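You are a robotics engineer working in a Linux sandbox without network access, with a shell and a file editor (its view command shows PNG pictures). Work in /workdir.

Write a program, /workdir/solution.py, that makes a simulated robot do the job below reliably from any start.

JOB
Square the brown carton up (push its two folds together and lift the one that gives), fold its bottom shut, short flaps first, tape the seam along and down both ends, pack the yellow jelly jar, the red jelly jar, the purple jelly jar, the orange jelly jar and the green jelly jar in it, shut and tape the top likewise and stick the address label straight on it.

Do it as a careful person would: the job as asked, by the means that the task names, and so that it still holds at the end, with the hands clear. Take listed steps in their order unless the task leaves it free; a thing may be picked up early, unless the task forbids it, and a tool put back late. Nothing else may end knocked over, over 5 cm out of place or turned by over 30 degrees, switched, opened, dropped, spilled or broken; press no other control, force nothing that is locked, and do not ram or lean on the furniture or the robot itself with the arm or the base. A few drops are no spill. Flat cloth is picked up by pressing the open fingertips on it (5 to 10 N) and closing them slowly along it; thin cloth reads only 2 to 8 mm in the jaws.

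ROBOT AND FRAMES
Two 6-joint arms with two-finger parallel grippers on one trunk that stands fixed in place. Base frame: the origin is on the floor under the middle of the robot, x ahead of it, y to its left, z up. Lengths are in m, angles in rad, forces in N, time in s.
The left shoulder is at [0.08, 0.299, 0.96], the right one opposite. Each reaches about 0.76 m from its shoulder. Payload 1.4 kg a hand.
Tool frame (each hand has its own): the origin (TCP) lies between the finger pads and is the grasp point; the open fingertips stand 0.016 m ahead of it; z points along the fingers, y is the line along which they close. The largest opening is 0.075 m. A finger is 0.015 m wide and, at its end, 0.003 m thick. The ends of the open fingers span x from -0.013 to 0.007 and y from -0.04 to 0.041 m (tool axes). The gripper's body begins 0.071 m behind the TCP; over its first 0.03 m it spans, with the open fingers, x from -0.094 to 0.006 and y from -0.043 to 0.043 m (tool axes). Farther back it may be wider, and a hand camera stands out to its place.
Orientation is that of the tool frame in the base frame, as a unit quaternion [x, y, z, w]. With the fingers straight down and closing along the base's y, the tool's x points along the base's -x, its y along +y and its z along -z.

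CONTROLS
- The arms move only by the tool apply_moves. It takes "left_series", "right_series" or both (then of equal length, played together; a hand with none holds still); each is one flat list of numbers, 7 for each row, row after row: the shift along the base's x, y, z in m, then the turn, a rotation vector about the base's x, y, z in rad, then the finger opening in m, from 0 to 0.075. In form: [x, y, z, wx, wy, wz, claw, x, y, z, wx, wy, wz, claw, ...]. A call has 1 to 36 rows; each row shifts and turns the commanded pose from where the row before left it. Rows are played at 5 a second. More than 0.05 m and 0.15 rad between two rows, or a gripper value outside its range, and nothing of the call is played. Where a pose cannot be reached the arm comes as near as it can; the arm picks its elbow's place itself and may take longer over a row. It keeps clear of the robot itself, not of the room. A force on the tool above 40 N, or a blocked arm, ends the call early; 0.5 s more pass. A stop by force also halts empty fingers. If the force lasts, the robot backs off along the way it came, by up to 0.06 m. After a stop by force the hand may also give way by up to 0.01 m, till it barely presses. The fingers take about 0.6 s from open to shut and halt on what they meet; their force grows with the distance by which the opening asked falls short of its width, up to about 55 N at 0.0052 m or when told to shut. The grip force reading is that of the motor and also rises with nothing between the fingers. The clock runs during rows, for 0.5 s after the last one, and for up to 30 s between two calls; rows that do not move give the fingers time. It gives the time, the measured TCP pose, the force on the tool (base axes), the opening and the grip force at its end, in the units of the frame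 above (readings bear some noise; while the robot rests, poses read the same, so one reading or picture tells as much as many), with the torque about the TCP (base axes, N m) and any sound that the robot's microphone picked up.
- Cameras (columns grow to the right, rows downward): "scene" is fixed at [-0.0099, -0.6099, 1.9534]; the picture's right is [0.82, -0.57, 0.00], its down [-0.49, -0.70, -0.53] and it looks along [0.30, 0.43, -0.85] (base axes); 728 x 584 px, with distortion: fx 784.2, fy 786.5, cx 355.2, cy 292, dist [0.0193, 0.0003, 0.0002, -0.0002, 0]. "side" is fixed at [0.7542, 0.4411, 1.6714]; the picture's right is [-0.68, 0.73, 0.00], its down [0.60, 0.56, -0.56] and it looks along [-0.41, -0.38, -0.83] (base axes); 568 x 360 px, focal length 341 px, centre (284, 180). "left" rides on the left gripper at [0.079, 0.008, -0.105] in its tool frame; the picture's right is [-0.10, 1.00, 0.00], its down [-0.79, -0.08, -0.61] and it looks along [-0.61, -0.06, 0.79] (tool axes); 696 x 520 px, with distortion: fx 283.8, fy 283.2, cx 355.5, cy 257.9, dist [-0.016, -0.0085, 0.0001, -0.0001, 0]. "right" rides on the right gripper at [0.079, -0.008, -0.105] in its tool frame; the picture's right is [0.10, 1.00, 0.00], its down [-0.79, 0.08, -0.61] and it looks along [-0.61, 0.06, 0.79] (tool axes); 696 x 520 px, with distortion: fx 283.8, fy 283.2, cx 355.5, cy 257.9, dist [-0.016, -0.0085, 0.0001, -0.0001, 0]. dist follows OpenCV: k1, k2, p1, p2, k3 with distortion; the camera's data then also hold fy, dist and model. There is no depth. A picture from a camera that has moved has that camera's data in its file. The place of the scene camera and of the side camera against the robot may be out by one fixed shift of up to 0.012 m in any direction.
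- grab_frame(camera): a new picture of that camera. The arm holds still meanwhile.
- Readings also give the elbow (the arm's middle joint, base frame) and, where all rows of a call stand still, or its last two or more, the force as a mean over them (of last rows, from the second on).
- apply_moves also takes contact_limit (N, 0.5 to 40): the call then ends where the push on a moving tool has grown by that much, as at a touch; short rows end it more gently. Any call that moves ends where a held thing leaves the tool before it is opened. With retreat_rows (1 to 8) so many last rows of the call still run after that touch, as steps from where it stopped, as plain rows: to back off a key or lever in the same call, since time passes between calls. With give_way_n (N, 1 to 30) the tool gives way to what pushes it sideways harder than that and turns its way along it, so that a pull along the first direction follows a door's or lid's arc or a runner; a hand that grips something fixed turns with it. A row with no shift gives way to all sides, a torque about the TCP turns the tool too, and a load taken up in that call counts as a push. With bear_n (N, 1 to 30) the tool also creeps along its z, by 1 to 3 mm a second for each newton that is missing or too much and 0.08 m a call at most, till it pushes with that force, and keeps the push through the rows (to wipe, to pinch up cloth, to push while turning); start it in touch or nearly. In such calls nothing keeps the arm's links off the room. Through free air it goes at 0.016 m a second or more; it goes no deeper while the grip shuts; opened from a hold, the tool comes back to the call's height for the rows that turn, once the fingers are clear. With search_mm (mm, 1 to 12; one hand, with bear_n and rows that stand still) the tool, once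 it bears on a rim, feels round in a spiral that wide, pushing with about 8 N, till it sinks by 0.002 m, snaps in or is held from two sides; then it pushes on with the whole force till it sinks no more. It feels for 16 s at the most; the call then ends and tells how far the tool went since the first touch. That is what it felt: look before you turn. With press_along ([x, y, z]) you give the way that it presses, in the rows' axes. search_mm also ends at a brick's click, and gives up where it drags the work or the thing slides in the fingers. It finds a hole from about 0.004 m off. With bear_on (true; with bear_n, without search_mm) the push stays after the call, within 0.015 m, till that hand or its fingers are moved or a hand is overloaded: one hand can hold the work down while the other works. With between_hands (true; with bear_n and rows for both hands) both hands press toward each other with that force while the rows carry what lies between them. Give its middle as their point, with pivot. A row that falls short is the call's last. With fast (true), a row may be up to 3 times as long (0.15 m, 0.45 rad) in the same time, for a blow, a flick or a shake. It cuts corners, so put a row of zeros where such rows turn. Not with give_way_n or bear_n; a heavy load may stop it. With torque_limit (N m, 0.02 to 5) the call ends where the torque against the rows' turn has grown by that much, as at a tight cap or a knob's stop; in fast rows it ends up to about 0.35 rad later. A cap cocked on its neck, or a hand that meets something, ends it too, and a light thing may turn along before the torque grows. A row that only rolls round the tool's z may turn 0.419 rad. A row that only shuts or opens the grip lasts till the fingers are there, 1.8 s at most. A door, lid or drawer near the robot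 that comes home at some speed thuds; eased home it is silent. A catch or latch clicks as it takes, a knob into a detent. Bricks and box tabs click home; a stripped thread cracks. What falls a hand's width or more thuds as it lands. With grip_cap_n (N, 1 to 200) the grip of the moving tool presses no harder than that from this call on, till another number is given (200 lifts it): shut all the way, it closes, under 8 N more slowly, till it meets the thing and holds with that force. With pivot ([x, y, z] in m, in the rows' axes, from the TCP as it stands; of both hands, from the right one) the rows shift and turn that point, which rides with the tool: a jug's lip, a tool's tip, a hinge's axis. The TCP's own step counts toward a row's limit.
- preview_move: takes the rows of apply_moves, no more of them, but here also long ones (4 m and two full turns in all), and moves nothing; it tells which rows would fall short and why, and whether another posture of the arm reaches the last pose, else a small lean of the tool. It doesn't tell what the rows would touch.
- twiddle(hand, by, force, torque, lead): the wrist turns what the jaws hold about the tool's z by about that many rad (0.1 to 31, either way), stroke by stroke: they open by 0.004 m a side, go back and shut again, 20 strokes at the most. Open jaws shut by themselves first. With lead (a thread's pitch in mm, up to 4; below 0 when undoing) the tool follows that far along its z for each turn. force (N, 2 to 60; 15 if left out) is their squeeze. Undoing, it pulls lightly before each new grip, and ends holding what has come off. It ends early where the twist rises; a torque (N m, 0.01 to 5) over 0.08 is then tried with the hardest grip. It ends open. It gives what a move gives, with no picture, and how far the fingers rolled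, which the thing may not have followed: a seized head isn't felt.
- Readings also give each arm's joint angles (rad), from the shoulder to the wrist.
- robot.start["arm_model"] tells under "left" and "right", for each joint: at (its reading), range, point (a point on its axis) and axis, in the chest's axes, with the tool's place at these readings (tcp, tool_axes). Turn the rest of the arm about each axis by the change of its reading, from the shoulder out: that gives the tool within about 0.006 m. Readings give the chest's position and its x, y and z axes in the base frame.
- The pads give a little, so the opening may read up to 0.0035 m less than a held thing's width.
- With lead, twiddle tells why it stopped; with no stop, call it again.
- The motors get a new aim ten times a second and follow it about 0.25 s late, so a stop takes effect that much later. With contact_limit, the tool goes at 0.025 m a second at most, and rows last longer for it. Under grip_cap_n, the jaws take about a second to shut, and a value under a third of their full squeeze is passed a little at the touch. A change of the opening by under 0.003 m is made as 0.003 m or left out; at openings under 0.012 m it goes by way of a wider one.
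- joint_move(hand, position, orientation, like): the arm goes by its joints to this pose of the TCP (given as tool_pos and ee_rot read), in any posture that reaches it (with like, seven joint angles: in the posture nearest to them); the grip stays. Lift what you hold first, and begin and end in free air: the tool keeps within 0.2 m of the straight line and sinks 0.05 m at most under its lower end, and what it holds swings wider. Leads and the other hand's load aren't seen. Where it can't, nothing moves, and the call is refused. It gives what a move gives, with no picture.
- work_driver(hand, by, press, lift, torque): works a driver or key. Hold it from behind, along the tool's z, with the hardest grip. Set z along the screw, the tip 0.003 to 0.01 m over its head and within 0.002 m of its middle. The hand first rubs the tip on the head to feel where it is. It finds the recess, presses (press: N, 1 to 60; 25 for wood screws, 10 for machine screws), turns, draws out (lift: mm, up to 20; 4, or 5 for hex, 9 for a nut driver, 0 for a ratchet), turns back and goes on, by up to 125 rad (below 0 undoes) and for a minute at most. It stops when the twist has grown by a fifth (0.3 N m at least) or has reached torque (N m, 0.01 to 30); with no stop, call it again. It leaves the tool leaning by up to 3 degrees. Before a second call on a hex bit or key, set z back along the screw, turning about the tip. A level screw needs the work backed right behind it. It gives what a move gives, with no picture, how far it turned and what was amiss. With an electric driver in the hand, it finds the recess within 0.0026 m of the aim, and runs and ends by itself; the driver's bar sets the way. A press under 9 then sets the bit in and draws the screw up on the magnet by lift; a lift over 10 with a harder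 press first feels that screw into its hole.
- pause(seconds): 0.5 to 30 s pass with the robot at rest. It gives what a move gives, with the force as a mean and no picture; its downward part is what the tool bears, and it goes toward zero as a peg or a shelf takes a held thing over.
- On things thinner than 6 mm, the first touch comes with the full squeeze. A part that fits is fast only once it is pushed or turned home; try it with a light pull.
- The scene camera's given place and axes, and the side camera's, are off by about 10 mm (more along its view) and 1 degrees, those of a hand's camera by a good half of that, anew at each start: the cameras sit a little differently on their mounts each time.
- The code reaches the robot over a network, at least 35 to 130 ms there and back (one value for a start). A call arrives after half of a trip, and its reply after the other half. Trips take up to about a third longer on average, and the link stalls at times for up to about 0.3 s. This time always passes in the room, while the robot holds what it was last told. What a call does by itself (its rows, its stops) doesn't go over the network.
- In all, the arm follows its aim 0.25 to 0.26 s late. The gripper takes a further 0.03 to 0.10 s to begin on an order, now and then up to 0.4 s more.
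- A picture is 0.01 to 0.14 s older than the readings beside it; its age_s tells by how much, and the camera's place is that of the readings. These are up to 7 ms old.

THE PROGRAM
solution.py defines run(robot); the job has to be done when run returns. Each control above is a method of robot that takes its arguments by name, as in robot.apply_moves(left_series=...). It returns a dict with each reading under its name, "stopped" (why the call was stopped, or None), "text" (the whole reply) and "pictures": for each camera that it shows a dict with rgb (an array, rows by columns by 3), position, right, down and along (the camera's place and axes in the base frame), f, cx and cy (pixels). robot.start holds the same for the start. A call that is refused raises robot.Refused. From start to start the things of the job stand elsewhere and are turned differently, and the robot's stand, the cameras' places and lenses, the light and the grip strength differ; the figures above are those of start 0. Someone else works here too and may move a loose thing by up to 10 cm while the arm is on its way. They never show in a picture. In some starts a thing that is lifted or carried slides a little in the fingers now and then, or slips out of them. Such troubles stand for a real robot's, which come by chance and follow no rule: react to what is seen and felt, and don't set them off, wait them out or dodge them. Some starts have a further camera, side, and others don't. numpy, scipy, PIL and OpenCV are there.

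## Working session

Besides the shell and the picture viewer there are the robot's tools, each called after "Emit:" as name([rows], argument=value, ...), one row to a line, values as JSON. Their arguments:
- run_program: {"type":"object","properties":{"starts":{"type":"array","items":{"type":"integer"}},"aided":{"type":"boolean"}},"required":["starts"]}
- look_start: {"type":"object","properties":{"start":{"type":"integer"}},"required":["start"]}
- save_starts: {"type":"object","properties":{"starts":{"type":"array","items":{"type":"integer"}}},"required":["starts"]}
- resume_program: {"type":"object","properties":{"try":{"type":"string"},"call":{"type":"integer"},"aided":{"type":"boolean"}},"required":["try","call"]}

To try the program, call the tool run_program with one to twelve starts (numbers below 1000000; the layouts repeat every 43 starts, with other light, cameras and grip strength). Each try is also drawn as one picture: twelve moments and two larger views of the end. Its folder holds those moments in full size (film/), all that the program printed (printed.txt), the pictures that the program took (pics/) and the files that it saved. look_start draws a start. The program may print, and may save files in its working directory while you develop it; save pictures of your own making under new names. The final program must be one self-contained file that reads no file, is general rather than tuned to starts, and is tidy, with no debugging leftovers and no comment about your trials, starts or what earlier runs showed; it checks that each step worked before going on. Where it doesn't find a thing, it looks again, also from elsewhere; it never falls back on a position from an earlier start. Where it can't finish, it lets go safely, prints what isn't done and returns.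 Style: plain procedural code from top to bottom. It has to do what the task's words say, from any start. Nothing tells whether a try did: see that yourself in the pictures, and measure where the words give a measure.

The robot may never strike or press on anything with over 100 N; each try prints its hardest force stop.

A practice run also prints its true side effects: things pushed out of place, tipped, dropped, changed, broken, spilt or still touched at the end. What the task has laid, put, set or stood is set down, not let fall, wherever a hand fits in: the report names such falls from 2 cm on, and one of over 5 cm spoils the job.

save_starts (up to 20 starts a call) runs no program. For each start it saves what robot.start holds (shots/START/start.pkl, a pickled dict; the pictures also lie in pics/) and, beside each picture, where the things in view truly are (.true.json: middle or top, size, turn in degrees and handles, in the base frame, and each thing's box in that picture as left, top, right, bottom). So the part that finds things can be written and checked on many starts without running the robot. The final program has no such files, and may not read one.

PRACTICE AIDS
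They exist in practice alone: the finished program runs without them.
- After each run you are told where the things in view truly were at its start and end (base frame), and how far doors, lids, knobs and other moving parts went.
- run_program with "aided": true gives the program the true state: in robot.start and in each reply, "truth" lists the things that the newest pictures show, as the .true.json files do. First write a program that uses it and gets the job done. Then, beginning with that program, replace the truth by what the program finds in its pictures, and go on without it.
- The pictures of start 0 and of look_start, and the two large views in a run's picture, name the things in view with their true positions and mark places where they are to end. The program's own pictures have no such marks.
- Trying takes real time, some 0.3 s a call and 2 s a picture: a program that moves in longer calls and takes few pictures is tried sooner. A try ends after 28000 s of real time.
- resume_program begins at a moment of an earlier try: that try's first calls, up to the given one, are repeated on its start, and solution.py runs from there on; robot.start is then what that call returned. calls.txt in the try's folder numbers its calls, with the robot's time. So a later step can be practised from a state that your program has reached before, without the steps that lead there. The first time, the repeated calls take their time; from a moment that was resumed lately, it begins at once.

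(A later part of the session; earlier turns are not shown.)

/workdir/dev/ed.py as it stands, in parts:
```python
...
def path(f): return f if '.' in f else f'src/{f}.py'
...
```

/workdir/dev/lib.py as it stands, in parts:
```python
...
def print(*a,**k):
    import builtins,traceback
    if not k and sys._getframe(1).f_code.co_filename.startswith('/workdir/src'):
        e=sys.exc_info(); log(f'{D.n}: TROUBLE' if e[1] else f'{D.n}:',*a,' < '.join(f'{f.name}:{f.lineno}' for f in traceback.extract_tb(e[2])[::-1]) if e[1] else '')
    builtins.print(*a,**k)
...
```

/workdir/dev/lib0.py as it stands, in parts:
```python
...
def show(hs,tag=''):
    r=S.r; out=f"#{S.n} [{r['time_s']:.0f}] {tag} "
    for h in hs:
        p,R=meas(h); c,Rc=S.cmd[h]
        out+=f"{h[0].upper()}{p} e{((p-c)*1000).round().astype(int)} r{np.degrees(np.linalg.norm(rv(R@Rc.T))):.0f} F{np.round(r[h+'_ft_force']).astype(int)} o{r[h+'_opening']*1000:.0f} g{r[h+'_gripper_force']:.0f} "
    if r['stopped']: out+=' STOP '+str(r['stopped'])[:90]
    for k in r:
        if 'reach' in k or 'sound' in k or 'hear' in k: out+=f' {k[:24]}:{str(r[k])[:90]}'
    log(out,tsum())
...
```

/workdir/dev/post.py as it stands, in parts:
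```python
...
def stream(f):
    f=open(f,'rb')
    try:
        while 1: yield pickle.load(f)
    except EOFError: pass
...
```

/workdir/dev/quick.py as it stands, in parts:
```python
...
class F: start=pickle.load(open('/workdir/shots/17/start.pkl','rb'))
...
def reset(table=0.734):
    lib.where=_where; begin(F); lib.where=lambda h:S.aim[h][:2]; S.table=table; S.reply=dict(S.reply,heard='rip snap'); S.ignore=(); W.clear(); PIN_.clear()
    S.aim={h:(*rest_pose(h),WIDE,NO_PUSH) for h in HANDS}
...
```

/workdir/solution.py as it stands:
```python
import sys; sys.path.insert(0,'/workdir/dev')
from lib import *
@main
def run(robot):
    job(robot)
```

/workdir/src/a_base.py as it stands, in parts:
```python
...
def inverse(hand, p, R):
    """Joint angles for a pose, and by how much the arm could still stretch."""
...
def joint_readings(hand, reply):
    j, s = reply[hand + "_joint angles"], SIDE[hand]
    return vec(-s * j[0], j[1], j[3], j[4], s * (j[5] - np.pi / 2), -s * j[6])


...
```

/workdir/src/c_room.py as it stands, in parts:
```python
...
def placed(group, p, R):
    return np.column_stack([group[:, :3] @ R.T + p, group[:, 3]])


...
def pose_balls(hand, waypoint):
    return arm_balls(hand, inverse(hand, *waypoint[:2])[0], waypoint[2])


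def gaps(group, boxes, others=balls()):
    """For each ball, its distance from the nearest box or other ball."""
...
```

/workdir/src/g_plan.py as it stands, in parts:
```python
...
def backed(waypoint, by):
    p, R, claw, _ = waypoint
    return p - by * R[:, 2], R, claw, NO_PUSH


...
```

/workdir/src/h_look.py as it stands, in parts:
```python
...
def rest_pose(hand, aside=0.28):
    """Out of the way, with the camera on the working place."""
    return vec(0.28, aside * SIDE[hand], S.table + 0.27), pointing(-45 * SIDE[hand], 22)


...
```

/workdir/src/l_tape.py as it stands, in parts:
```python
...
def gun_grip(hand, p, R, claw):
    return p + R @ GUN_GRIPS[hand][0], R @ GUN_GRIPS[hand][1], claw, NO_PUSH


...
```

```bash
cd /workdir && ls -la . src dev cache | head -130; find runs -type f | wc -l; find runs -type f | head; du -sh shots cache runs; ls shots/17 shots/17/pics; find /tmp -type f | wc -l
```

```text
.:
total 80
drwxr-xr-x  10 agent agent 4096 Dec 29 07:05 .
drwxr-xr-x  22 root  root  4096 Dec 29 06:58 ..
-rw-r--r--   1 agent agent  747 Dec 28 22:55 build.py
drwxr-xr-x   2 agent agent 4096 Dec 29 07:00 cache
drwxr-xr-x   3 agent agent 4096 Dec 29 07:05 dev
-rwxr-xr-x   1 agent agent  305 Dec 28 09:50 last.sh
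-rw-r--r--   1 agent agent  907 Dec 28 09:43 lay.py
-rwxr-xr-x   1 agent agent  281 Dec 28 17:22 logs.sh
drwxr-xr-x   2 agent agent 4096 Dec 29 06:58 pics
drwxr-xr-x 183 agent agent 4096 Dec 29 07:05 runs
drwxr-xr-x  45 agent agent 4096 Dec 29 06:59 shots
-rw-r--r--   1 agent agent  101 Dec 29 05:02 solution.py
drwxr-xr-x   2 agent agent 4096 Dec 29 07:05 src
drwxr-xr-x   3 agent agent 4096 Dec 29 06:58 start0
-rwxr-xr-x   1 agent agent  781 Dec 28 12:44 two.sh
drwxr-xr-x   2 agent agent 4096 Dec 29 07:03 v
-rwxr-xr-x   1 agent agent  954 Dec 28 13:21 z.sh

cache:
total 148772
drwxr-xr-x  2 agent agent     4096 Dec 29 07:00 .
drwxr-xr-x 10 agent agent     4096 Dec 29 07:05 ..
-rw-r--r--  1 agent agent 21751160 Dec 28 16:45 00af5ecc.pkl
-rw-r--r--  1 agent agent    11556 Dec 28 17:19 00af5ecc.pkl2
-rw-r--r--  1 agent agent 21753176 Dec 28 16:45 14d2981c.pkl
-rw-r--r--  1 agent agent 21749480 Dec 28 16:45 1ef1369d.pkl
-rw-r--r--  1 agent agent 21749792 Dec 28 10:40 28463ddb.pkl
-rw-r--r--  1 agent agent    11556 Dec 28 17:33 28463ddb.pkl2
-rw-r--r--  1 agent agent 21750752 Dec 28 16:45 33acd5aa.pkl
-rw-r--r--  1 agent agent 21748880 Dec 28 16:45 a3549db6.pkl
-rw-r--r--  1 agent agent    11556 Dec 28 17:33 a3549db6.pkl2
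-rw-r--r--  1 agent agent 21749528 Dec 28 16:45 c70c52c1.pkl
-rw-r--r--  1 agent agent    20494 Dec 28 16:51 flat.pk
-rw-r--r--  1 agent agent     5035 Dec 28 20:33 jarnames.pk

dev:
total 196
drwxr-xr-x  3 agent agent 4096 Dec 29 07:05 .
drwxr-xr-x 10 agent agent 4096 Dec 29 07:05 ..
drwxr-xr-x  2 agent agent 4096 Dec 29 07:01 __pycache__
-rw-r--r--  1 agent agent 1597 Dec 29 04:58 allq.py
-rw-r--r--  1 agent agent 4215 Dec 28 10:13 ba.py
-rw-r--r--  1 agent agent 5324 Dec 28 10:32 ba3.py
-rw-r--r--  1 agent agent 1341 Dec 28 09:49 cam.py
-rw-r--r--  1 agent agent 1530 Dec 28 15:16 chk1.py
-rw-r--r--  1 agent agent 1666 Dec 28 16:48 data.py
-rw-r--r--  1 agent agent 3295 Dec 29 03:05 dry.py
-rw-r--r--  1 agent agent  438 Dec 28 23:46 ed.py
-rw-r--r--  1 agent agent 2227 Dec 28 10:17 fit.py
-rw-r--r--  1 agent agent 3243 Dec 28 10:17 gauge.py
-rw-r--r--  1 agent agent 4256 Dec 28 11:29 geo.py
-rw-r--r--  1 agent agent  952 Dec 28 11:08 gunk.py
-rw-r--r--  1 agent agent 2196 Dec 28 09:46 kin.py
-rw-r--r--  1 agent agent  616 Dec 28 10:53 kp.py
-rw-r--r--  1 agent agent 1834 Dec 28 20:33 layouts.py
-rw-r--r--  1 agent agent 8918 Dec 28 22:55 lib.py
-rw-r--r--  1 agent agent 4644 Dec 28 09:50 lib0.py
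-rw-r--r--  1 agent agent  843 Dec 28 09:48 mont.py
-rw-r--r--  1 agent agent 1856 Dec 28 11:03 ortho.py
-rw-r--r--  1 agent agent 1475 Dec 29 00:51 post.py
-rw-r--r--  1 agent agent  502 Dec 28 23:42 prof.py
-rw-r--r--  1 agent agent 2790 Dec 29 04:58 quick.py
-rw-r--r--  1 agent agent  913 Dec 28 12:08 resid.py
-rw-r--r--  1 agent agent 1860 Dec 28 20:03 retrack.py
-rw-r--r--  1 agent agent 1414 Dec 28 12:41 search1.py
-rw-r--r--  1 agent agent 1286 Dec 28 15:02 search2.py
-rw-r--r--  1 agent agent 1029 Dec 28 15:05 search3.py
-rw-r--r--  1 agent agent 1960 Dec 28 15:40 search4.py
-rw-r--r--  1 agent agent 1059 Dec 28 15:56 search5.py
-rw-r--r--  1 agent agent 1533 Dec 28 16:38 search6.py
-rw-r--r--  1 agent agent 1876 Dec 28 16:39 search7.py
-rwxr-xr-x  1 agent agent  235 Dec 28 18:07 sol.sh
-rw-r--r--  1 agent agent  437 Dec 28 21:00 steps.sh
-rw-r--r--  1 agent agent 1052 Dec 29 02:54 t.py
-rw-r--r--  1 agent agent  723 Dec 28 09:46 t1.py
-rw-r--r--  1 agent agent  807 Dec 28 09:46 t2.py
-rw-r--r--  1 agent agent  553 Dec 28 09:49 t3.py
-rw-r--r--  1 agent agent  870 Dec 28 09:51 t4.py
-rw-r--r--  1 agent agent 1678 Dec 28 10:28 t5.py
-rw-r--r--  1 agent agent  907 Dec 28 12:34 t6.py

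src:
total 140
drwxr-xr-x  2 agent agent  4096 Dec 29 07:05 .
drwxr-xr-x 10 agent agent  4096 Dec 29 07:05 ..
-rw-r--r--  1 agent agent 10866 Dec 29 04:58 a_base.py
-rw-r--r--  1 agent agent 11883 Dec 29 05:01 b_motion.py
-rw-r--r--  1 agent agent  5384 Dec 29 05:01 c_room.py
-rw-r--r--  1 agent agent  2045 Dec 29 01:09 d_carton.py
-rw-r--r--  1 agent agent  9000 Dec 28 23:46 e_see.py
-rw-r--r--  1 agent agent 11391 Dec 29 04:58 f_find.py
-rw-r--r--  1 agent agent  2078 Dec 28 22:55 g_plan.py
-rw-r--r--  1 agent agent  3477 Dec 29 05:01 h_look.py
-rw-r--r--  1 agent agent 10796 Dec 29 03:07 i_open.py
-rw-r--r--  1 agent agent 11075 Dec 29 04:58 j_close.py
-rw-r--r--  1 agent agent  3210 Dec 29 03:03 k_carry.py
-rw-r--r--  1 agent agent 11048 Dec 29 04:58 l_tape.py
-rw-r--r--  1 agent agent  2048 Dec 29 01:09 m_turn.py
-rw-r--r--  1 agent agent  6593 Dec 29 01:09 n_jars.py
-rw-r--r--  1 agent agent  4063 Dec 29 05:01 o_label.py
-rw-r--r--  1 agent agent  5214 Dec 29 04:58 p_job.py
6804
runs/022_start17/log.txt
runs/022_start17/hist.pkl
runs/022_start17/calls.txt
runs/022_start17/solution.py
runs/022_start17/my/039_side.png
runs/022_start17/my/039_side.pkl
runs/022_start17/printed.txt
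runs/022_start17/replies.pkl
runs/022_start17/film.png
runs/099_start17/log.txt
254M	shots
146M	cache
2.0G	runs
shots/17:
pics
start.pkl

shots/17/pics:
000_left.json
000_left.png
000_left.true.json
000_right.json
000_right.png
000_right.true.json
000_scene.json
000_scene.png
000_scene.true.json
000_side.json
000_side.png
000_side.true.json
185find: ‘/tmp/bash_tool_f97c34c9-8458-4e20-b936-91b6e39c4e22’: Permission denied
```

```bash
cd /workdir; for d in runs/*; do n=$(find $d -type f | wc -l); [ $n -gt 0 ] && echo -n "${d#runs/}:$n "; done; echo; sed -n 80,140p dev/lib.py; cat build.py dev/sol.sh z.sh
```

```text
004_start0:6 005_start0:4 006_start41:3 007_start41:18 008_start41:18 009_start17:16 010_start17:12 011_start17:8 012_start17:10 013_start17:10 014_start17:117 014_start41:117 015_start17:42 016_start17:16 017_start17:14 018_start17:16 019_start17:15 020_start17:17 021_start17:13 022_start17:9 023_start17:9 024_start17:19 025_start17:1 026_start17:19 027_start17:19 028_start17:19 029_start17:19 030_start17:17 031_start17:19 032_start17:19 033_start17:17 034_start17:17 035_start17:15 036_start17:15 037_start17:9 038_start17:13 039_start17:13 040_start17:12 041_start17:55 042_start17:13 043_start17:11 044_start17:11 045_start17:15 046_start17:9 047_start17:9 048_start17:11 049_start17:11 050_start17:9 051_start17:13 052_start17:17 053_start17:11 054_start17:15 055_start17:15 056_start17:11 057_start17:11 058_start17:11 059_start17:15 060_start17:11 061_start17:11 062_start17:13 063_start17:15 064_start17:15 065_start17:11 066_start17:9 067_start17:11 068_start17:9 069_start17:9 070_start17:7 071_start17:9 072_start17:6 073_start17:7 074_start17:6 075_start17:9 076_start17:9 077_start17:11 078_start17:11 079_start17:11 080_start17:7 081_start17:9 082_start17:9 083_start17:11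 084_start17:11 085_start17:11 086_start17:9 087_start17:9 088_start17:11 089_start17:9 090_start17:11 091_start17:7 092_start17:15 093_start17:11 094_start17:15 095_start17:21 096_start17:21 097_start17:19 098_start17:17 099_start17:27 100_start17:23 101_start17:21 102_start0:43 102_start1:43 102_start2:43 102_start21:43 102_start29:43 102_start9:43 103_start0:59 103_start17:31 103_start2:42 103_start9:31 104_start2:18 105_start0:91 105_start17:63 106_start0:75 106_start17:75 107_start0:82 107_start17:82 108_start0:49 109_start0:54 109_start17:54 110_start0:7 111_start0:35 112_start0:21 113_start0:42 114_start17:106 115_start17:25 116_start17:25 117_start17:40 118_start17:56 119_start17:21 120_start17:114 121_start17:25 122_start17:64 123_start0:153 123_start17:182 123_start5:238 124_start0:242 124_start1:289 124_start12:474 124_start19:309 124_start23:243 124_start29:372 124_start3:222 124_start35:340 124_start5:274 124_start8:292 
def lean(V): return [{k:x for k,x in v.items() if k not in('smooth','free')} for v in V]
_follow=follow_carton
def follow_carton(views,box,*spread):
    t0=time.time(); b,sc=_follow(views,box,*spread)
    pickle.dump(([v['file'] for v in views],box,spread,b,S.reply.get('truth',[]),getattr(S,'t2m',None)),open(f'my/{D.n:03d}_track.pkl','wb'))
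    note(f'see {sc:.2f} ({b.middle[0]:.3f},{b.middle[1]:.3f}) t{(b.table-S.table)*1000:.0f} y{b.yaw:.0f} s{b.skew:.0f}',b.flaps.round().astype(int),'|',terr(b),tsum())
    return b,sc
_calibrate=calibrate
def calibrate():
    f=S.cache
    if os.path.exists(f) and type(S.robot).__name__=='Fake':
        e,S.doubt,S.points,V=pickle.load(open(f,'rb')); S.errors.update(e); S.aim={h:(*where(h),WIDE,NO_PUSH) for h in HANDS}; return revive(V)
    V=_calibrate(); pickle.dump((S.errors,S.doubt,S.points,lean(V)),open('survey.pkl','wb')); return V
def init(robot,src=None,n=None):
    begin(robot); D.n=0; D.hist={}; D.quiet=True
    if src:
        src=glob.glob(f'/workdir/runs/{src}*')[0]; f=open(src+'/hist.pkl','rb')
        try:
            while 1: k,v=pickle.load(f); D.hist[k]=v
        except EOFError: pass
        with open('hist.pkl','wb') as g:
            for k in D.hist:
                if k<n: pickle.dump((k,D.hist[k]),g)
        vars(S).update(pickle.loads(D.hist[n])); S.trim={h:v.copy() for h,v in S.trim.items()}; D.n=n; S.grip=getattr(S,'grip',{h:None for h in HANDS}); return
    fresh(robot); survey()
def fresh(robot):
    key=hashlib.md5(repr([robot.start['left_tool_pos'],robot.start['right_tool_pos'],robot.start['pictures']['left']['f']]).encode()).hexdigest()[:8]
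    S.cache=f'/workdir/cache/{key}.pkl'; log(os.getcwd(),key)
_survey=survey
def survey():
    T0=S.robot.start.get('truth',[]); n0=note; sc=[]; globals()['note']=lambda *a:sc.append(a[1])
    try: _survey()
    finally: globals()['note']=n0; note('survey',*sc,np.degrees(S.errors[LEFT][:6]).round().astype(int),np.degrees(S.errors[RIGHT][:6]).round().astype(int))
    P=np.array([t['centre'] for t in T0 if t['name'] in('jelly jar','address label') and 'centre' in t])
    if len(P)>2:
        M=np.array([t.p+EZ*0.032*(n!=LABEL) for n,t in S.things.items() if n!=GUN]); Q=M[cdist(P,M).argmin(1)]
        a,b=P-P.mean(0),Q-Q.mean(0); A=rot_z(np.arctan2(np.cross(a,b)[:,2].sum(),(a*b)[:,:2].sum())); S.t2m=(A,Q.mean(0)-A@P.mean(0)); note('t2m resid',(np.linalg.norm(P@A.T+S.t2m[1]-Q,axis=1)*1000).round())
STEPS[0]=(STEPS[0][0],survey)
def print(*a,**k):
    import builtins,traceback
    if not k and sys._getframe(1).f_code.co_filename.startswith('/workdir/src'):
        e=sys.exc_info(); log(f'{D.n}: TROUBLE' if e[1] else f'{D.n}:',*a,' < '.join(f'{f.name}:{f.lineno}' for f in traceback.extract_tb(e[2])[::-1]) if e[1] else '')
    builtins.print(*a,**k)
def job(robot,first=0,last=99):
    if first==0: begin(robot); D.n=0; D.hist={}; D.quiet=True; fresh(robot)
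    for k,(title,*step) in list(enumerate(STEPS))[first:last]: note('STEP',k,title,round(S.reply['time_s']),round(time.time()-T00)); persist(*step)
    note('ALL DONE')
T00=time.time()
def tip(p,R,off=(0,0,0.016)): return np.array(p)-R@np.array(off)
T=0.7345
def main(f):
    def run(robot):
        try: f(robot)
        except BaseException:
            import traceback; e=sys.exc_info(); log('FAIL',repr(e[1])[:300],' < '.join(f'{f.name}:{f.lineno}' for f in traceback.extract_tb(e[2])[::-1]))
        finally: snap(); log('end',D.n,round(S.reply['time_s']))
    return run
def why(hand,ws,boxes=(),others=balls()):
    "per waypoint: reserve(joint) and least gaps in mm (ball index)"
    o=[]
    for w in ws:
import glob,re,ast
s=''.join(open(f).read() for f in sorted(glob.glob('/workdir/src/*.py')))
s=''.join(l for l in s.splitlines(True) if not l.lstrip().startswith('note('))
ast.parse(s); assert not re.search(r'\b(note|truth|tsum|herr|terr)\(',s)
open('/workdir/solution.py','w').write(s); print(len(s.splitlines()),'lines; longest',max(map(len,s.splitlines())))
t=ast.parse(s); names=[n.id for n in ast.walk(t) if isinstance(n,ast.Name) and isinstance(n.ctx,ast.Load)]
defs=[n.name for n in t.body if isinstance(n,ast.FunctionDef)]+[x.id for n in t.body if isinstance(n,ast.Assign) for tg in n.targets for x in ast.walk(tg) if isinstance(x,ast.Name)]
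print('unused',[d for d in defs if d not in names],'twice',{d for d in defs if defs.count(d)>1})
#!/bin/bash
# sol.sh 'body lines' : writes a dev solution.py
{ echo "import sys; sys.path.insert(0,'/workdir/dev')"; echo "from lib import *"; echo "@main"; echo "def run(robot):"; echo "$1" | sed 's/^/    /'; } > /workdir/solution.py
#!/bin/bash
# z.sh scale file:l,t,r,b ...   (files in newest run's my/, or run/file)
R=$(ls -d /workdir/runs/* | sort -V | tail -1); python3 - $R "$@" <<'P'
import sys,glob
from PIL import Image,ImageDraw
R=sys.argv[1]; sc=float(sys.argv[2]); ims=[]
for a in sys.argv[3:]:
    f,_,b=a.partition(':')
    fs=sorted(glob.glob('/workdir/runs/'+f.split('/')[0]+'*/my/'+f.split('/')[1]+'*.png') if '/' in f else glob.glob(R+'/my/'+f+'*.png'))
    for f in fs:
        im=Image.open(f)
        if b: im=im.crop(tuple(map(int,b.split(','))))
        im=im.resize((int(im.width*sc),int(im.height*sc)),Image.LANCZOS); ImageDraw.Draw(im).text((2,2),f.split('/')[-1],fill='yellow'); ims.append(im)
x=y=h=0; pos=[]
for im in ims:
    if x and x+im.width>1500: x=0; y+=h; h=0
    pos.append((x,y)); x+=im.width; h=max(h,im.height)
o=Image.new('RGB',(max(p[0]+i.width for p,i in zip(pos,ims)),y+h))
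for p,im in zip(pos,ims): o.paste(im,p)
o.save('/workdir/v/m.png')
P
```

```bash
cd /workdir && for r in 123_start0 123_start5 124_start12 124_start29; do echo $r; grep STEP runs/$r/log.txt | cut -c1-70; done; ls -la runs/124_start12 | head -20; du -sh runs/124_start12/my; grep -n "S.doubt\|S.points" src/*; head -5 runs/124_start12/calls.txt | cut -c1-200; lscpu | grep -E "Model name|MHz|Flags" | cut -c1-100; env | grep -i thread
```

```text
123_start0
0: STEP 0 finding the things 0 0
40: STEP 1 squaring the carton up 75 246
104: STEP 2 shutting and taping the bottom 189 450
123_start5
0: STEP 0 finding the things 0 0
40: STEP 1 squaring the carton up 76 239
106: STEP 2 shutting and taping the bottom 199 488
124_start12
0: STEP 0 finding the things 0 0
124_start29
0: STEP 0 finding the things 0 0
40: STEP 1 squaring the carton up 76 537
136: STEP 2 shutting and taping the bottom 255 959
351: STEP 3 turning the carton over 647 1912
391: STEP 4 packing the yellow jar 729 2063
421: STEP 5 packing the red jar 773 2148
total 2580
drwxr-xr-x   3 agent agent    4096 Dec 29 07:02 .
drwxr-xr-x 183 agent agent    4096 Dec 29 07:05 ..
-rw-r--r--   1 agent agent   13547 Jan  1  1970 calls.txt
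-rw-r--r--   1 agent agent 1522844 Jan  1  1970 film.png
-rw-r--r--   1 agent agent    1071 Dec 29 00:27 log.txt
drwxr-xr-x   2 agent agent   20480 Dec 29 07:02 my
-rw-r--r--   1 agent agent     130 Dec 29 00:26 printed.txt
-rw-r--r--   1 agent agent 1058127 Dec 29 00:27 replies.pkl
-rw-r--r--   1 agent agent     101 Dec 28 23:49 solution.py
123M	runs/124_start12/my
src/b_motion.py:301:    errors, S.doubt, S.points = solve_errors(views)
1 2.9 s apply_moves
2 4.0 s pause
3 4.0 s grab_frame
4 4.5 s grab_frame
5 7.3 s apply_movesbash: lscpu: command not found
```

```bash
cd /workdir && grep -l "blocked" runs/*/log.txt | tr '\n' ' '; grep -h "blocked" runs/12[0-4]*/log.txt runs/1[01]*/log.txt runs/09*/log.txt | cut -c1-250 | head -20; cat > /tmp/g4.py <<'E'
import sys; sys.path.insert(0,'/workdir/dev')
from quick import *
reset(); S.reply=F.start
for h in HANDS:
    w=gun_grip(h,*HANDOVER,0.02); q=inverse(h,*w[:2])[0]; print(h,w[0],np.degrees(q).round())
    for a,b in ((LEFT,RIGHT),):pass
    g=pose_balls(h,w); print([ (gaps(g,[B]).argmin(), round(gaps(g,[B]).min()*1000)) for B in ROBOT_BOXES])
    w=backed(w,0.08); print(np.degrees(inverse(h,*w[:2])[0]).round())
g=placed(GUN_BALLS,*HANDOVER); print(g.round(3)); print([round(gaps(g,[B]).min()*1000) for B in ROBOT_BOXES])
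for h in HANDS:
    d=gaps(pose_balls(h,gun_grip(h,*HANDOVER,0.02)),[],g); print(h,(d*1000).round().astype(int))
    d=gaps(pose_balls(h,(*rest_pose(h),WIDE)),[],g); print(h,'rest',(d*1000).round().astype(int).min())
E
python3 /tmp/g4.py
```

```text
runs/028_start17/log.txt runs/108_start0/log.txt runs/115_start17/log.txt runs/124_start0/log.txt runs/124_start1/log.txt runs/124_start19/log.txt runs/124_start23/log.txt #302 [551] travel L[0.367 -0.033 1.016] e[0 0 0] r0 F[1 0 -4] o22 g55 STOP stopped in row 26 (left hand): the arm was blocked; the commanded pose is now th
302: TROUBLE shut and tape: a move was stopped (stopped in row 26 (left hand): the arm was blocked; the commanded pose is now the measured one) play:178 < play:60 < move_both:182 < move:190 < travel:103 < hand_over:54 < put_gun_back:43 < shut_and_tap
#303 [553] ease L[0.37 -0.037 1.01 ] e[0 0 0] r0 F[0 -1 -4] o22 g55 STOP stopped in row 2 (left hand): the arm was blocked; the commanded pose is now the
#380 [727] hand_over L[0.369 -0.038 1.044] e[0 0 0] r0 F[-1 1 -3] o22 g56 R[0.412 -0.031 1.053] e[0 0 0] r0 F[0 0 0] o60 g2 STOP stopped in row 5 (left hand): the arm was blocked; the commanded pose is now the
380: TROUBLE shut and tape: a move was stopped (stopped in row 5 (left hand): the arm was blocked; the commanded pose is now the measured one) play:178 < play:60 < move_both:182 < hand_over:64 < tape_left_half:179 < shut_and_tape:100 < persist:45
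#381 [729] ease L[0.369 -0.04 1.036] e[0 0 0] r0 F[1 0 0] o22 g56 STOP stopped in row 2 (left hand): the arm was blocked; the commanded pose is now the
#387 [740] travel L[0.363 -0.036 1.012] e[0 0 0] r0 F[-1 0 -5] o22 g56 STOP stopped in row 3 (left hand): the arm was blocked; the commanded pose is now the
#414 [787] ease L[0.366 -0.038 1.002] e[0 0 0] r0 F[0 0 -2] o22 g56 STOP stopped in row 2 (left hand): the arm was blocked; the commanded pose is now the
#420 [794] travel L[0.365 -0.033 1.013] e[0 0 0] r0 F[0 0 -3] o22 g56 STOP stopped in row 3 (left hand): the arm was blocked; the commanded pose is now the
#448 [846] back_off L[0.372 -0.04 1.079] e[0 0 0] r0 F[0 0 -4] o22 g56 STOP stopped in row 5 (left hand): the arm was blocked; the commanded pose is now the
#454 [854] travel L[0.366 -0.033 1.016] e[0 0 0] r0 F[1 0 -3] o22 g56 STOP stopped in row 6 (left hand): the arm was blocked; the commanded pose is now the
#481 [903] ease L[0.37 -0.037 1.01 ] e[0 0 0] r0 F[0 0 -3] o22 g57 STOP stopped in row 2 (left hand): the arm was blocked; the commanded pose is now the
#487 [910] travel L[0.367 -0.033 1.013] e[0 0 0] r0 F[1 -1 -4] o22 g56 STOP stopped in row 3 (left hand): the arm was blocked; the commanded pose is now the
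#514 [963] ease L[0.371 -0.037 1.005] e[0 0 0] r0 F[0 1 -4] o22 g56 STOP stopped in row 2 (left hand): the arm was blocked; the commanded pose is now the
#520 [971] travel L[0.368 -0.033 1.015] e[0 0 0] r0 F[0 0 -3] o22 g56 STOP stopped in row 3 (left hand): the arm was blocked; the commanded pose is now the
#462 [846] travel L[0.366 -0.032 1.015] e[0 0 0] r0 F[0 1 -4] o22 g52 STOP stopped in row 30 (left hand): the arm was blocked; the commanded pose is now th
462: TROUBLE shut and tape: a move was stopped (stopped in row 30 (left hand): the arm was blocked; the commanded pose is now the measured one) play:178 < play:60 < move_both:182 < move:190 < travel:103 < hand_over:54 < put_gun_back:43 < shut_and_tap
#463 [847] ease L[0.368 -0.036 1.005] e[0 0 0] r0 F[-1 0 -4] o22 g52 STOP stopped in row 2 (left hand): the arm was blocked; the commanded pose is now the
#469 [854] travel L[0.367 -0.034 1.013] e[0 0 0] r0 F[0 1 -4] o22 g52 STOP stopped in row 3 (left hand): the arm was blocked; the commanded pose is now the
#475 [868] travel L[0.363 -0.032 1.005] e[0 0 0] r0 F[0 1 -3] o22 g52 STOP stopped in row 3 (left hand): the arm was blocked; the commanded pose is now the
left [ 0.362 -0.009  1.205] [-41. -15. 105.   8. -20.  39.]
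[(np.int64(0), 134), (np.int64(9), 85)]
[-33. -29. 110.  18. -28.  41.]
right [0.384 0.003 1.171] [21. 18. 73. 55. 61. 88.]
[(np.int64(0), 133), (np.int64(2), 116)]
[10. 23. 55. 86. 65. 67.]
[[ 0.461  0.037  1.032  0.028]
 [ 0.47   0.024  0.992  0.013]
 [ 0.459  0.052  0.992  0.013]
 [ 0.496  0.051  1.023  0.026]
 [ 0.34  -0.012  1.234  0.017]
 [ 0.354 -0.007  1.214  0.017]
 [ 0.367 -0.001  1.194  0.017]
 [ 0.381  0.004  1.174  0.017]
 [ 0.395  0.01   1.154  0.017]
 [ 0.469  0.04   1.087  0.028]
 [ 0.48   0.044  1.113  0.028]
 [ 0.464  0.038  1.135  0.028]
 [ 0.439  0.028  1.133  0.028]
 [ 0.428  0.023  1.107  0.028]
 [ 0.443  0.03   1.084  0.028]]
[313, 243]
left [394 394 396 404 385 335 286 237 174 167 162 116  21  21  18  18  33  33  26  61  96 121  79  85  77  79   0  -5  -8  -7  -3  -5  -2   8   5  21   0  -5  -8  -7  -3  -5  -2   8   5  21]
left rest 193
right [344 306 274 253 238 199 165 138 101 131 133 127  28  28  44  44  57  48  50  80 111 132  64  50  36  36  -6  -8  -1   1   2  13  18  15  29  33  -6  -8  -1   1   2  13  23  15  29  42]
right rest 221
```

```bash
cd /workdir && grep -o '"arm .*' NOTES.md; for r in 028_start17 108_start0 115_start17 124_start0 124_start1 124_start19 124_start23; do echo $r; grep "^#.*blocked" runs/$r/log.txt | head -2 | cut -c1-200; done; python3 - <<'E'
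import sys; sys.path.insert(0,'/workdir/dev')
from post import *
import glob
for r in ('124_start0','124_start1','124_start19','124_start23','115_start17','108_start0'):
    try: P=list(stream(f'runs/{r}/replies.pkl'))
    except Exception as e: print(r,e); continue
    k=0
    for x in P:
        rep=x[2]
        if rep.get('stopped') and 'blocked' in rep['stopped']:
            h='left' if 'left' in rep['stopped'] else 'right'
            print(r,x[0],x[3] if len(x)>3 else '',np.degrees(joint_readings(h,rep)).round(),np.round(rep[h+'_tool_pos'],3),rep[h+'_ft_force'],rep[h+'_torque'])
            if k==0: print('   ',rep['text'][:900].replace('\n',' | '))
            k+=1
            if k>2: break
E
```

```text
"arm would meet the other arm" key = '<hand> hand out of reach,'.
028_start17
#29 [40] R[0.279 -0.205 0.898] e[12 14 -2] r10 F[3 1 0] o22 g56 STOP stopped in row 4 (right hand): the arm was blocked (forearm on the robot's body) right hand out of reach,:row 3 (row 3: the arm wou
108_start0
#96 [157] fold L[0.408 0.056 0.936] e[-1 0 -1] r0 F[1 0 0] o75 g0 R[0.379 -0.047 0.92 ] e[-2 -2 -4] r1 F[0 1 2] o0 g43 STOP stopped in row 2 (right hand): the arm was blocked (hand on something outsid
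115_start17
#206 [376] roll L[0.57 0.249 1.086] e[0 0 0] r0 F[0 0 -3] o22 g56 R[0.396 -0.04 0.93 ] e[-2 -2 -4] r1 F[-1 -1 -1] o40 g0 STOP stopped in row 8 (right hand): the arm was blocked (hand on something outs
124_start0
#302 [551] travel L[0.367 -0.033 1.016] e[0 0 0] r0 F[1 0 -4] o22 g55 STOP stopped in row 26 (left hand): the arm was blocked; the commanded pose is now th
#303 [553] ease L[0.37 -0.037 1.01 ] e[0 0 0] r0 F[0 -1 -4] o22 g55 STOP stopped in row 2 (left hand): the arm was blocked; the commanded pose is now the
124_start1
#380 [727] hand_over L[0.369 -0.038 1.044] e[0 0 0] r0 F[-1 1 -3] o22 g56 R[0.412 -0.031 1.053] e[0 0 0] r0 F[0 0 0] o60 g2 STOP stopped in row 5 (left hand): the arm was blocked; the commanded pose i
#381 [729] ease L[0.369 -0.04 1.036] e[0 0 0] r0 F[1 0 0] o22 g56 STOP stopped in row 2 (left hand): the arm was blocked; the commanded pose is now the
124_start19
#462 [846] travel L[0.366 -0.032 1.015] e[0 0 0] r0 F[0 1 -4] o22 g52 STOP stopped in row 30 (left hand): the arm was blocked; the commanded pose is now th
#463 [847] ease L[0.368 -0.036 1.005] e[0 0 0] r0 F[-1 0 -4] o22 g52 STOP stopped in row 2 (left hand): the arm was blocked; the commanded pose is now the
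124_start23
#302 [626] travel L[0.37 -0.031 1.015] e[0 0 0] r0 F[0 0 -4] o22 g52 STOP stopped in row 20 (left hand): the arm was blocked; the commanded pose is now th
#335 [676] travel L[0.367 -0.032 1.015] e[0 0 0] r0 F[0 0 -4] o22 g52 STOP stopped in row 6 (left hand): the arm was blocked; the commanded pose is now the
124_start0 302 travel [-42.  -1. 141. -41. -30.  82.] [ 0.366 -0.039  1.035] [0.6, -0.1, -4.2] [-0.22, 0.43, 0.0]
    time_s: 551.1 | left_tool_pos: [0.366, -0.0387, 1.035] | left_ee_rot: [0.727, 0.192, 0.034, 0.658] | left_ft_force: [0.6, -0.1, -4.2] | left_torque: [-0.22, 0.43, 0.0] | left_opening: 0.0218 | left_gripper_force: 55.0 | left_joint angles: [0.738, -0.026, 0.0, 2.461, -0.712, 1.054, -1.438] | left_elbow: [0.0699, 0.291, 1.224] | right_tool_pos: [0.2869, -0.2775, 1.0066] | right_ee_rot: [-0.39, 0.895, 0.082, 0.2] | right_ft_force: [-0.5, 0.1, 0.6] | right_torque: [0.01, 0.0, -0.01] | right_opening: 0.0747 | right_gripper_force: 0.1 | right_joint angles: [0.007, -0.339, 0.0, 2.0, 1.162, 1.265, -0.764] | right_elbow: [-0.0078, -0.3, 1.209] | left joints allow a turn about the tool's z of: [0.524, -3.491] | chest position: [0.0001, -0.0, 0.96] | chest axes: [[1.0, 0.0, -0.0001], [0.0, 1.0, 0.0], [0.0001, 0.0, 1.0]] | stops so far: 1 | stopped in row 26 (left hand): the arm was blocked; the commanded pose is now the measured one
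124_start0 303 ease [-42.   0. 140. -40. -30.  82.] [ 0.371 -0.041  1.028] [0.2, -1.2, -3.6] [-0.26, 0.41, 0.05]
124_start1 380 hand_over [-43.  -1. 141. -50. -31.  83.] [ 0.364 -0.044  1.07 ] [0.8, 0.1, 1.0] [-0.04, 0.33, 0.02]
    time_s: 726.9 | left_tool_pos: [0.3642, -0.0443, 1.0695] | left_ee_rot: [0.692, 0.142, 0.062, 0.705] | left_ft_force: [0.8, 0.1, 1.0] | left_mean force: [-0.63, 0.58, -2.86] | left_torque: [-0.04, 0.33, 0.02] | left_opening: 0.0217 | left_gripper_force: 55.6 | left_joint angles: [0.744, -0.019, 0.0, 2.468, -0.88, 1.033, -1.454] | left_elbow: [0.0708, 0.2901, 1.224] | right_tool_pos: [0.4193, -0.034, 1.064] | right_ee_rot: [0.211, 0.699, 0.674, 0.114] | right_ft_force: [-0.5, -1.2, -2.0] | right_mean force: [-0.43, -0.14, 0.03] | right_torque: [0.08, -0.03, 0.01] | right_opening: 0.06 | right_gripper_force: 1.9 | right_joint angles: [0.293, 0.147, 0.0, 2.276, -0.756, 0.756, 1.627] | right_elbow: [0.1159, -0.283, 1.2209] | left joints allow a turn about the tool's z of: [0.524, -3.491] | right joints allow a turn about the tool's z of: [0.349, -3.665] | chest position: [0.0002, 0.0002, 0.9601] | chest axes: [[1.0, 0.0, -0.0001], [0.
124_start1 381 ease [-43.  -0. 141. -50. -31.  83.] [ 0.364 -0.046  1.061] [1.4, 0.1, -0.2] [-0.03, 0.4, -0.04]
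124_start1 387 travel [-43.  -1. 142. -43. -31.  83.] [ 0.361 -0.043  1.036] [-0.7, 0.4, -5.0] [-0.26, 0.46, 0.0]
124_start19 462 travel [-43.  -2. 141. -41. -31.  82.] [ 0.358 -0.044  1.034] [0.0, 0.8, -3.9] [-0.2, 0.52, 0.05]
    time_s: 845.7 | left_tool_pos: [0.3575, -0.0443, 1.034] | left_ee_rot: [0.728, 0.184, 0.015, 0.66] | left_ft_force: [0.0, 0.8, -3.9] | left_torque: [-0.2, 0.52, 0.05] | left_opening: 0.0218 | left_gripper_force: 51.9 | left_joint angles: [0.75, -0.028, 0.0, 2.464, -0.716, 1.026, -1.424] | left_elbow: [0.069, 0.2911, 1.2241] | right_tool_pos: [0.2739, -0.2878, 1.005] | right_ee_rot: [-0.353, 0.919, 0.064, 0.162] | right_ft_force: [-0.1, -0.3, -0.1] | right_torque: [-0.02, -0.01, 0.03] | right_opening: 0.0748 | right_gripper_force: 0.1 | right_joint angles: [0.007, -0.332, 0.0, 1.991, 1.218, 1.34, -0.695] | right_elbow: [-0.0061, -0.3, 1.21] | left joints allow a turn about the tool's z of: [0.524, -3.491] | chest position: [0.0001, 0.0001, 0.9599] | chest axes: [[1.0, 0.0, -0.0001], [0.0, 1.0, 0.0], [0.0001, 0.0, 1.0]] | stops so far: 1 | stopped in row 30 (left hand): the arm was blocked; the commanded pose is now the measured o
124_start19 463 ease [-43.   0. 140. -39. -32.  81.] [ 0.361 -0.047  1.024] [-0.6, 0.4, -3.9] [-0.22, 0.52, 0.04]
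124_start19 469 travel [-43.  -1. 141. -41. -31.  82.] [ 0.358 -0.046  1.032] [0.2, 0.6, -4.2] [-0.2, 0.52, 0.03]
124_start23 302 travel [-43.  -0. 141. -41. -31.  85.] [ 0.362 -0.044  1.03 ] [0.3, 0.4, -4.4] [-0.21, 0.46, 0.02]
    time_s: 625.6 | left_tool_pos: [0.3622, -0.0442, 1.0298] | left_ee_rot: [0.735, 0.171, 0.032, 0.655] | left_ft_force: [0.3, 0.4, -4.4] | left_torque: [-0.21, 0.46, 0.02] | left_opening: 0.0218 | left_gripper_force: 52.1 | left_joint angles: [0.745, -0.005, 0.0, 2.459, -0.723, 1.028, -1.475] | left_elbow: [0.074, 0.2872, 1.2239] | right_tool_pos: [0.2733, -0.2866, 1.0078] | right_ee_rot: [-0.383, 0.907, 0.066, 0.161] | right_ft_force: [-0.9, 0.8, -0.1] | right_torque: [-0.01, 0.01, -0.02] | right_opening: 0.0749 | right_gripper_force: 0.1 | right_joint angles: [0.012, -0.332, 0.0, 1.979, 1.239, 1.328, -0.754] | right_elbow: [-0.0059, -0.3011, 1.2099] | left joints allow a turn about the tool's z of: [0.524, -3.491] | chest position: [0.0002, -0.0, 0.9599] | chest axes: [[1.0, 0.0, -0.0001], [0.0, 1.0, 0.0], [0.0001, 0.0, 1.0]] | stops so far: 1 | stopped in row 20 (left hand): the arm was blocked; the commanded pose is now the me
124_start23 335 travel [-43.  -1. 141. -41. -31.  85.] [ 0.36  -0.045  1.031] [-0.2, 0.5, -4.2] [-0.2, 0.47, 0.04]
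124_start23 368 travel [-43.  -0. 141. -40. -31.  84.] [ 0.361 -0.046  1.028] [0.2, -0.4, -3.5] [-0.08, 0.4, -0.02]
115_start17 206 roll [ 31.   6. 120.  13.  18. -15.] [ 0.389 -0.059  0.923] [-1.1, -0.9, -0.8] [0.08, 0.01, 0.0]
    time_s: 375.9 | left_tool_pos: [0.5642, 0.2343, 1.0959] | left_ee_rot: [0.073, 0.77, -0.345, 0.532] | left_ft_force: [0.4, 0.3, -2.6] | left_torque: [0.13, -0.18, -0.03] | left_opening: 0.0218 | left_gripper_force: 55.9 | left_joint angles: [-0.117, 0.215, 0.0, 1.721, -0.089, 0.803, 0.288] | left_elbow: [0.1349, 0.3092, 1.2181] | right_tool_pos: [0.3888, -0.0587, 0.9227] | right_ee_rot: [-0.409, 0.83, 0.19, 0.327] | right_ft_force: [-1.1, -0.9, -0.8] | right_torque: [0.08, 0.01, 0.0] | right_opening: 0.0398 | right_gripper_force: 0.0 | right_joint angles: [0.536, 0.106, 0.0, 2.091, 0.222, 1.262, -0.262] | right_elbow: [0.1009, -0.2759, 1.223] | left joints allow a turn about the tool's z of: [2.269, -1.745] | right joints allow a turn about the tool's z of: [2.443, -1.745] | chest position: [-0.0, -0.0001, 0.96] | chest axes: [[1.0, 0.0, -0.0001], [0.0, 1.0, 0.0], [0.0001, 0.0, 1.0]] | heard: rip | stops so far: 1 | stopped in row 8
108_start0 96 fold [ 31.   0. 135. -12.  20. -15.] [ 0.386 -0.049  0.927] [-0.3, 0.7, 1.8] [0.04, -0.05, 0.02]
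    time_s: 156.7 | left_tool_pos: [0.4153, 0.0488, 0.945] | left_ee_rot: [0.323, 0.914, -0.043, 0.241] | left_ft_force: [0.6, -0.3, -0.2] | left_torque: [0.03, 0.0, -0.01] | left_opening: 0.075 | left_gripper_force: 0.0 | left_joint angles: [0.644, 0.349, 0.0, 1.585, 0.717, 1.63, -0.051] | left_elbow: [0.148, 0.234, 1.208] | right_tool_pos: [0.3855, -0.0491, 0.9274] | right_ee_rot: [-0.419, 0.763, 0.214, 0.443] | right_ft_force: [-0.3, 0.7, 1.8] | right_torque: [0.04, -0.05, 0.02] | right_opening: 0.0 | right_gripper_force: 42.9 | right_joint angles: [0.548, 0.003, 0.0, 2.361, -0.215, 1.227, -0.269] | right_elbow: [0.078, -0.289, 1.224] | left joints allow a turn about the tool's z of: [2.094, -2.094] | right joints allow a turn about the tool's z of: [2.443, -1.745] | chest position: [0.0, -0.0, 0.96] | chest axes: [[1.0, 0.0, 0.0], [0.0, 1.0, 0.0], [0.0, 0.0, 1.0]] | stops so far: 1 | stopped in row 2 (right hand): the arm was bloc
```

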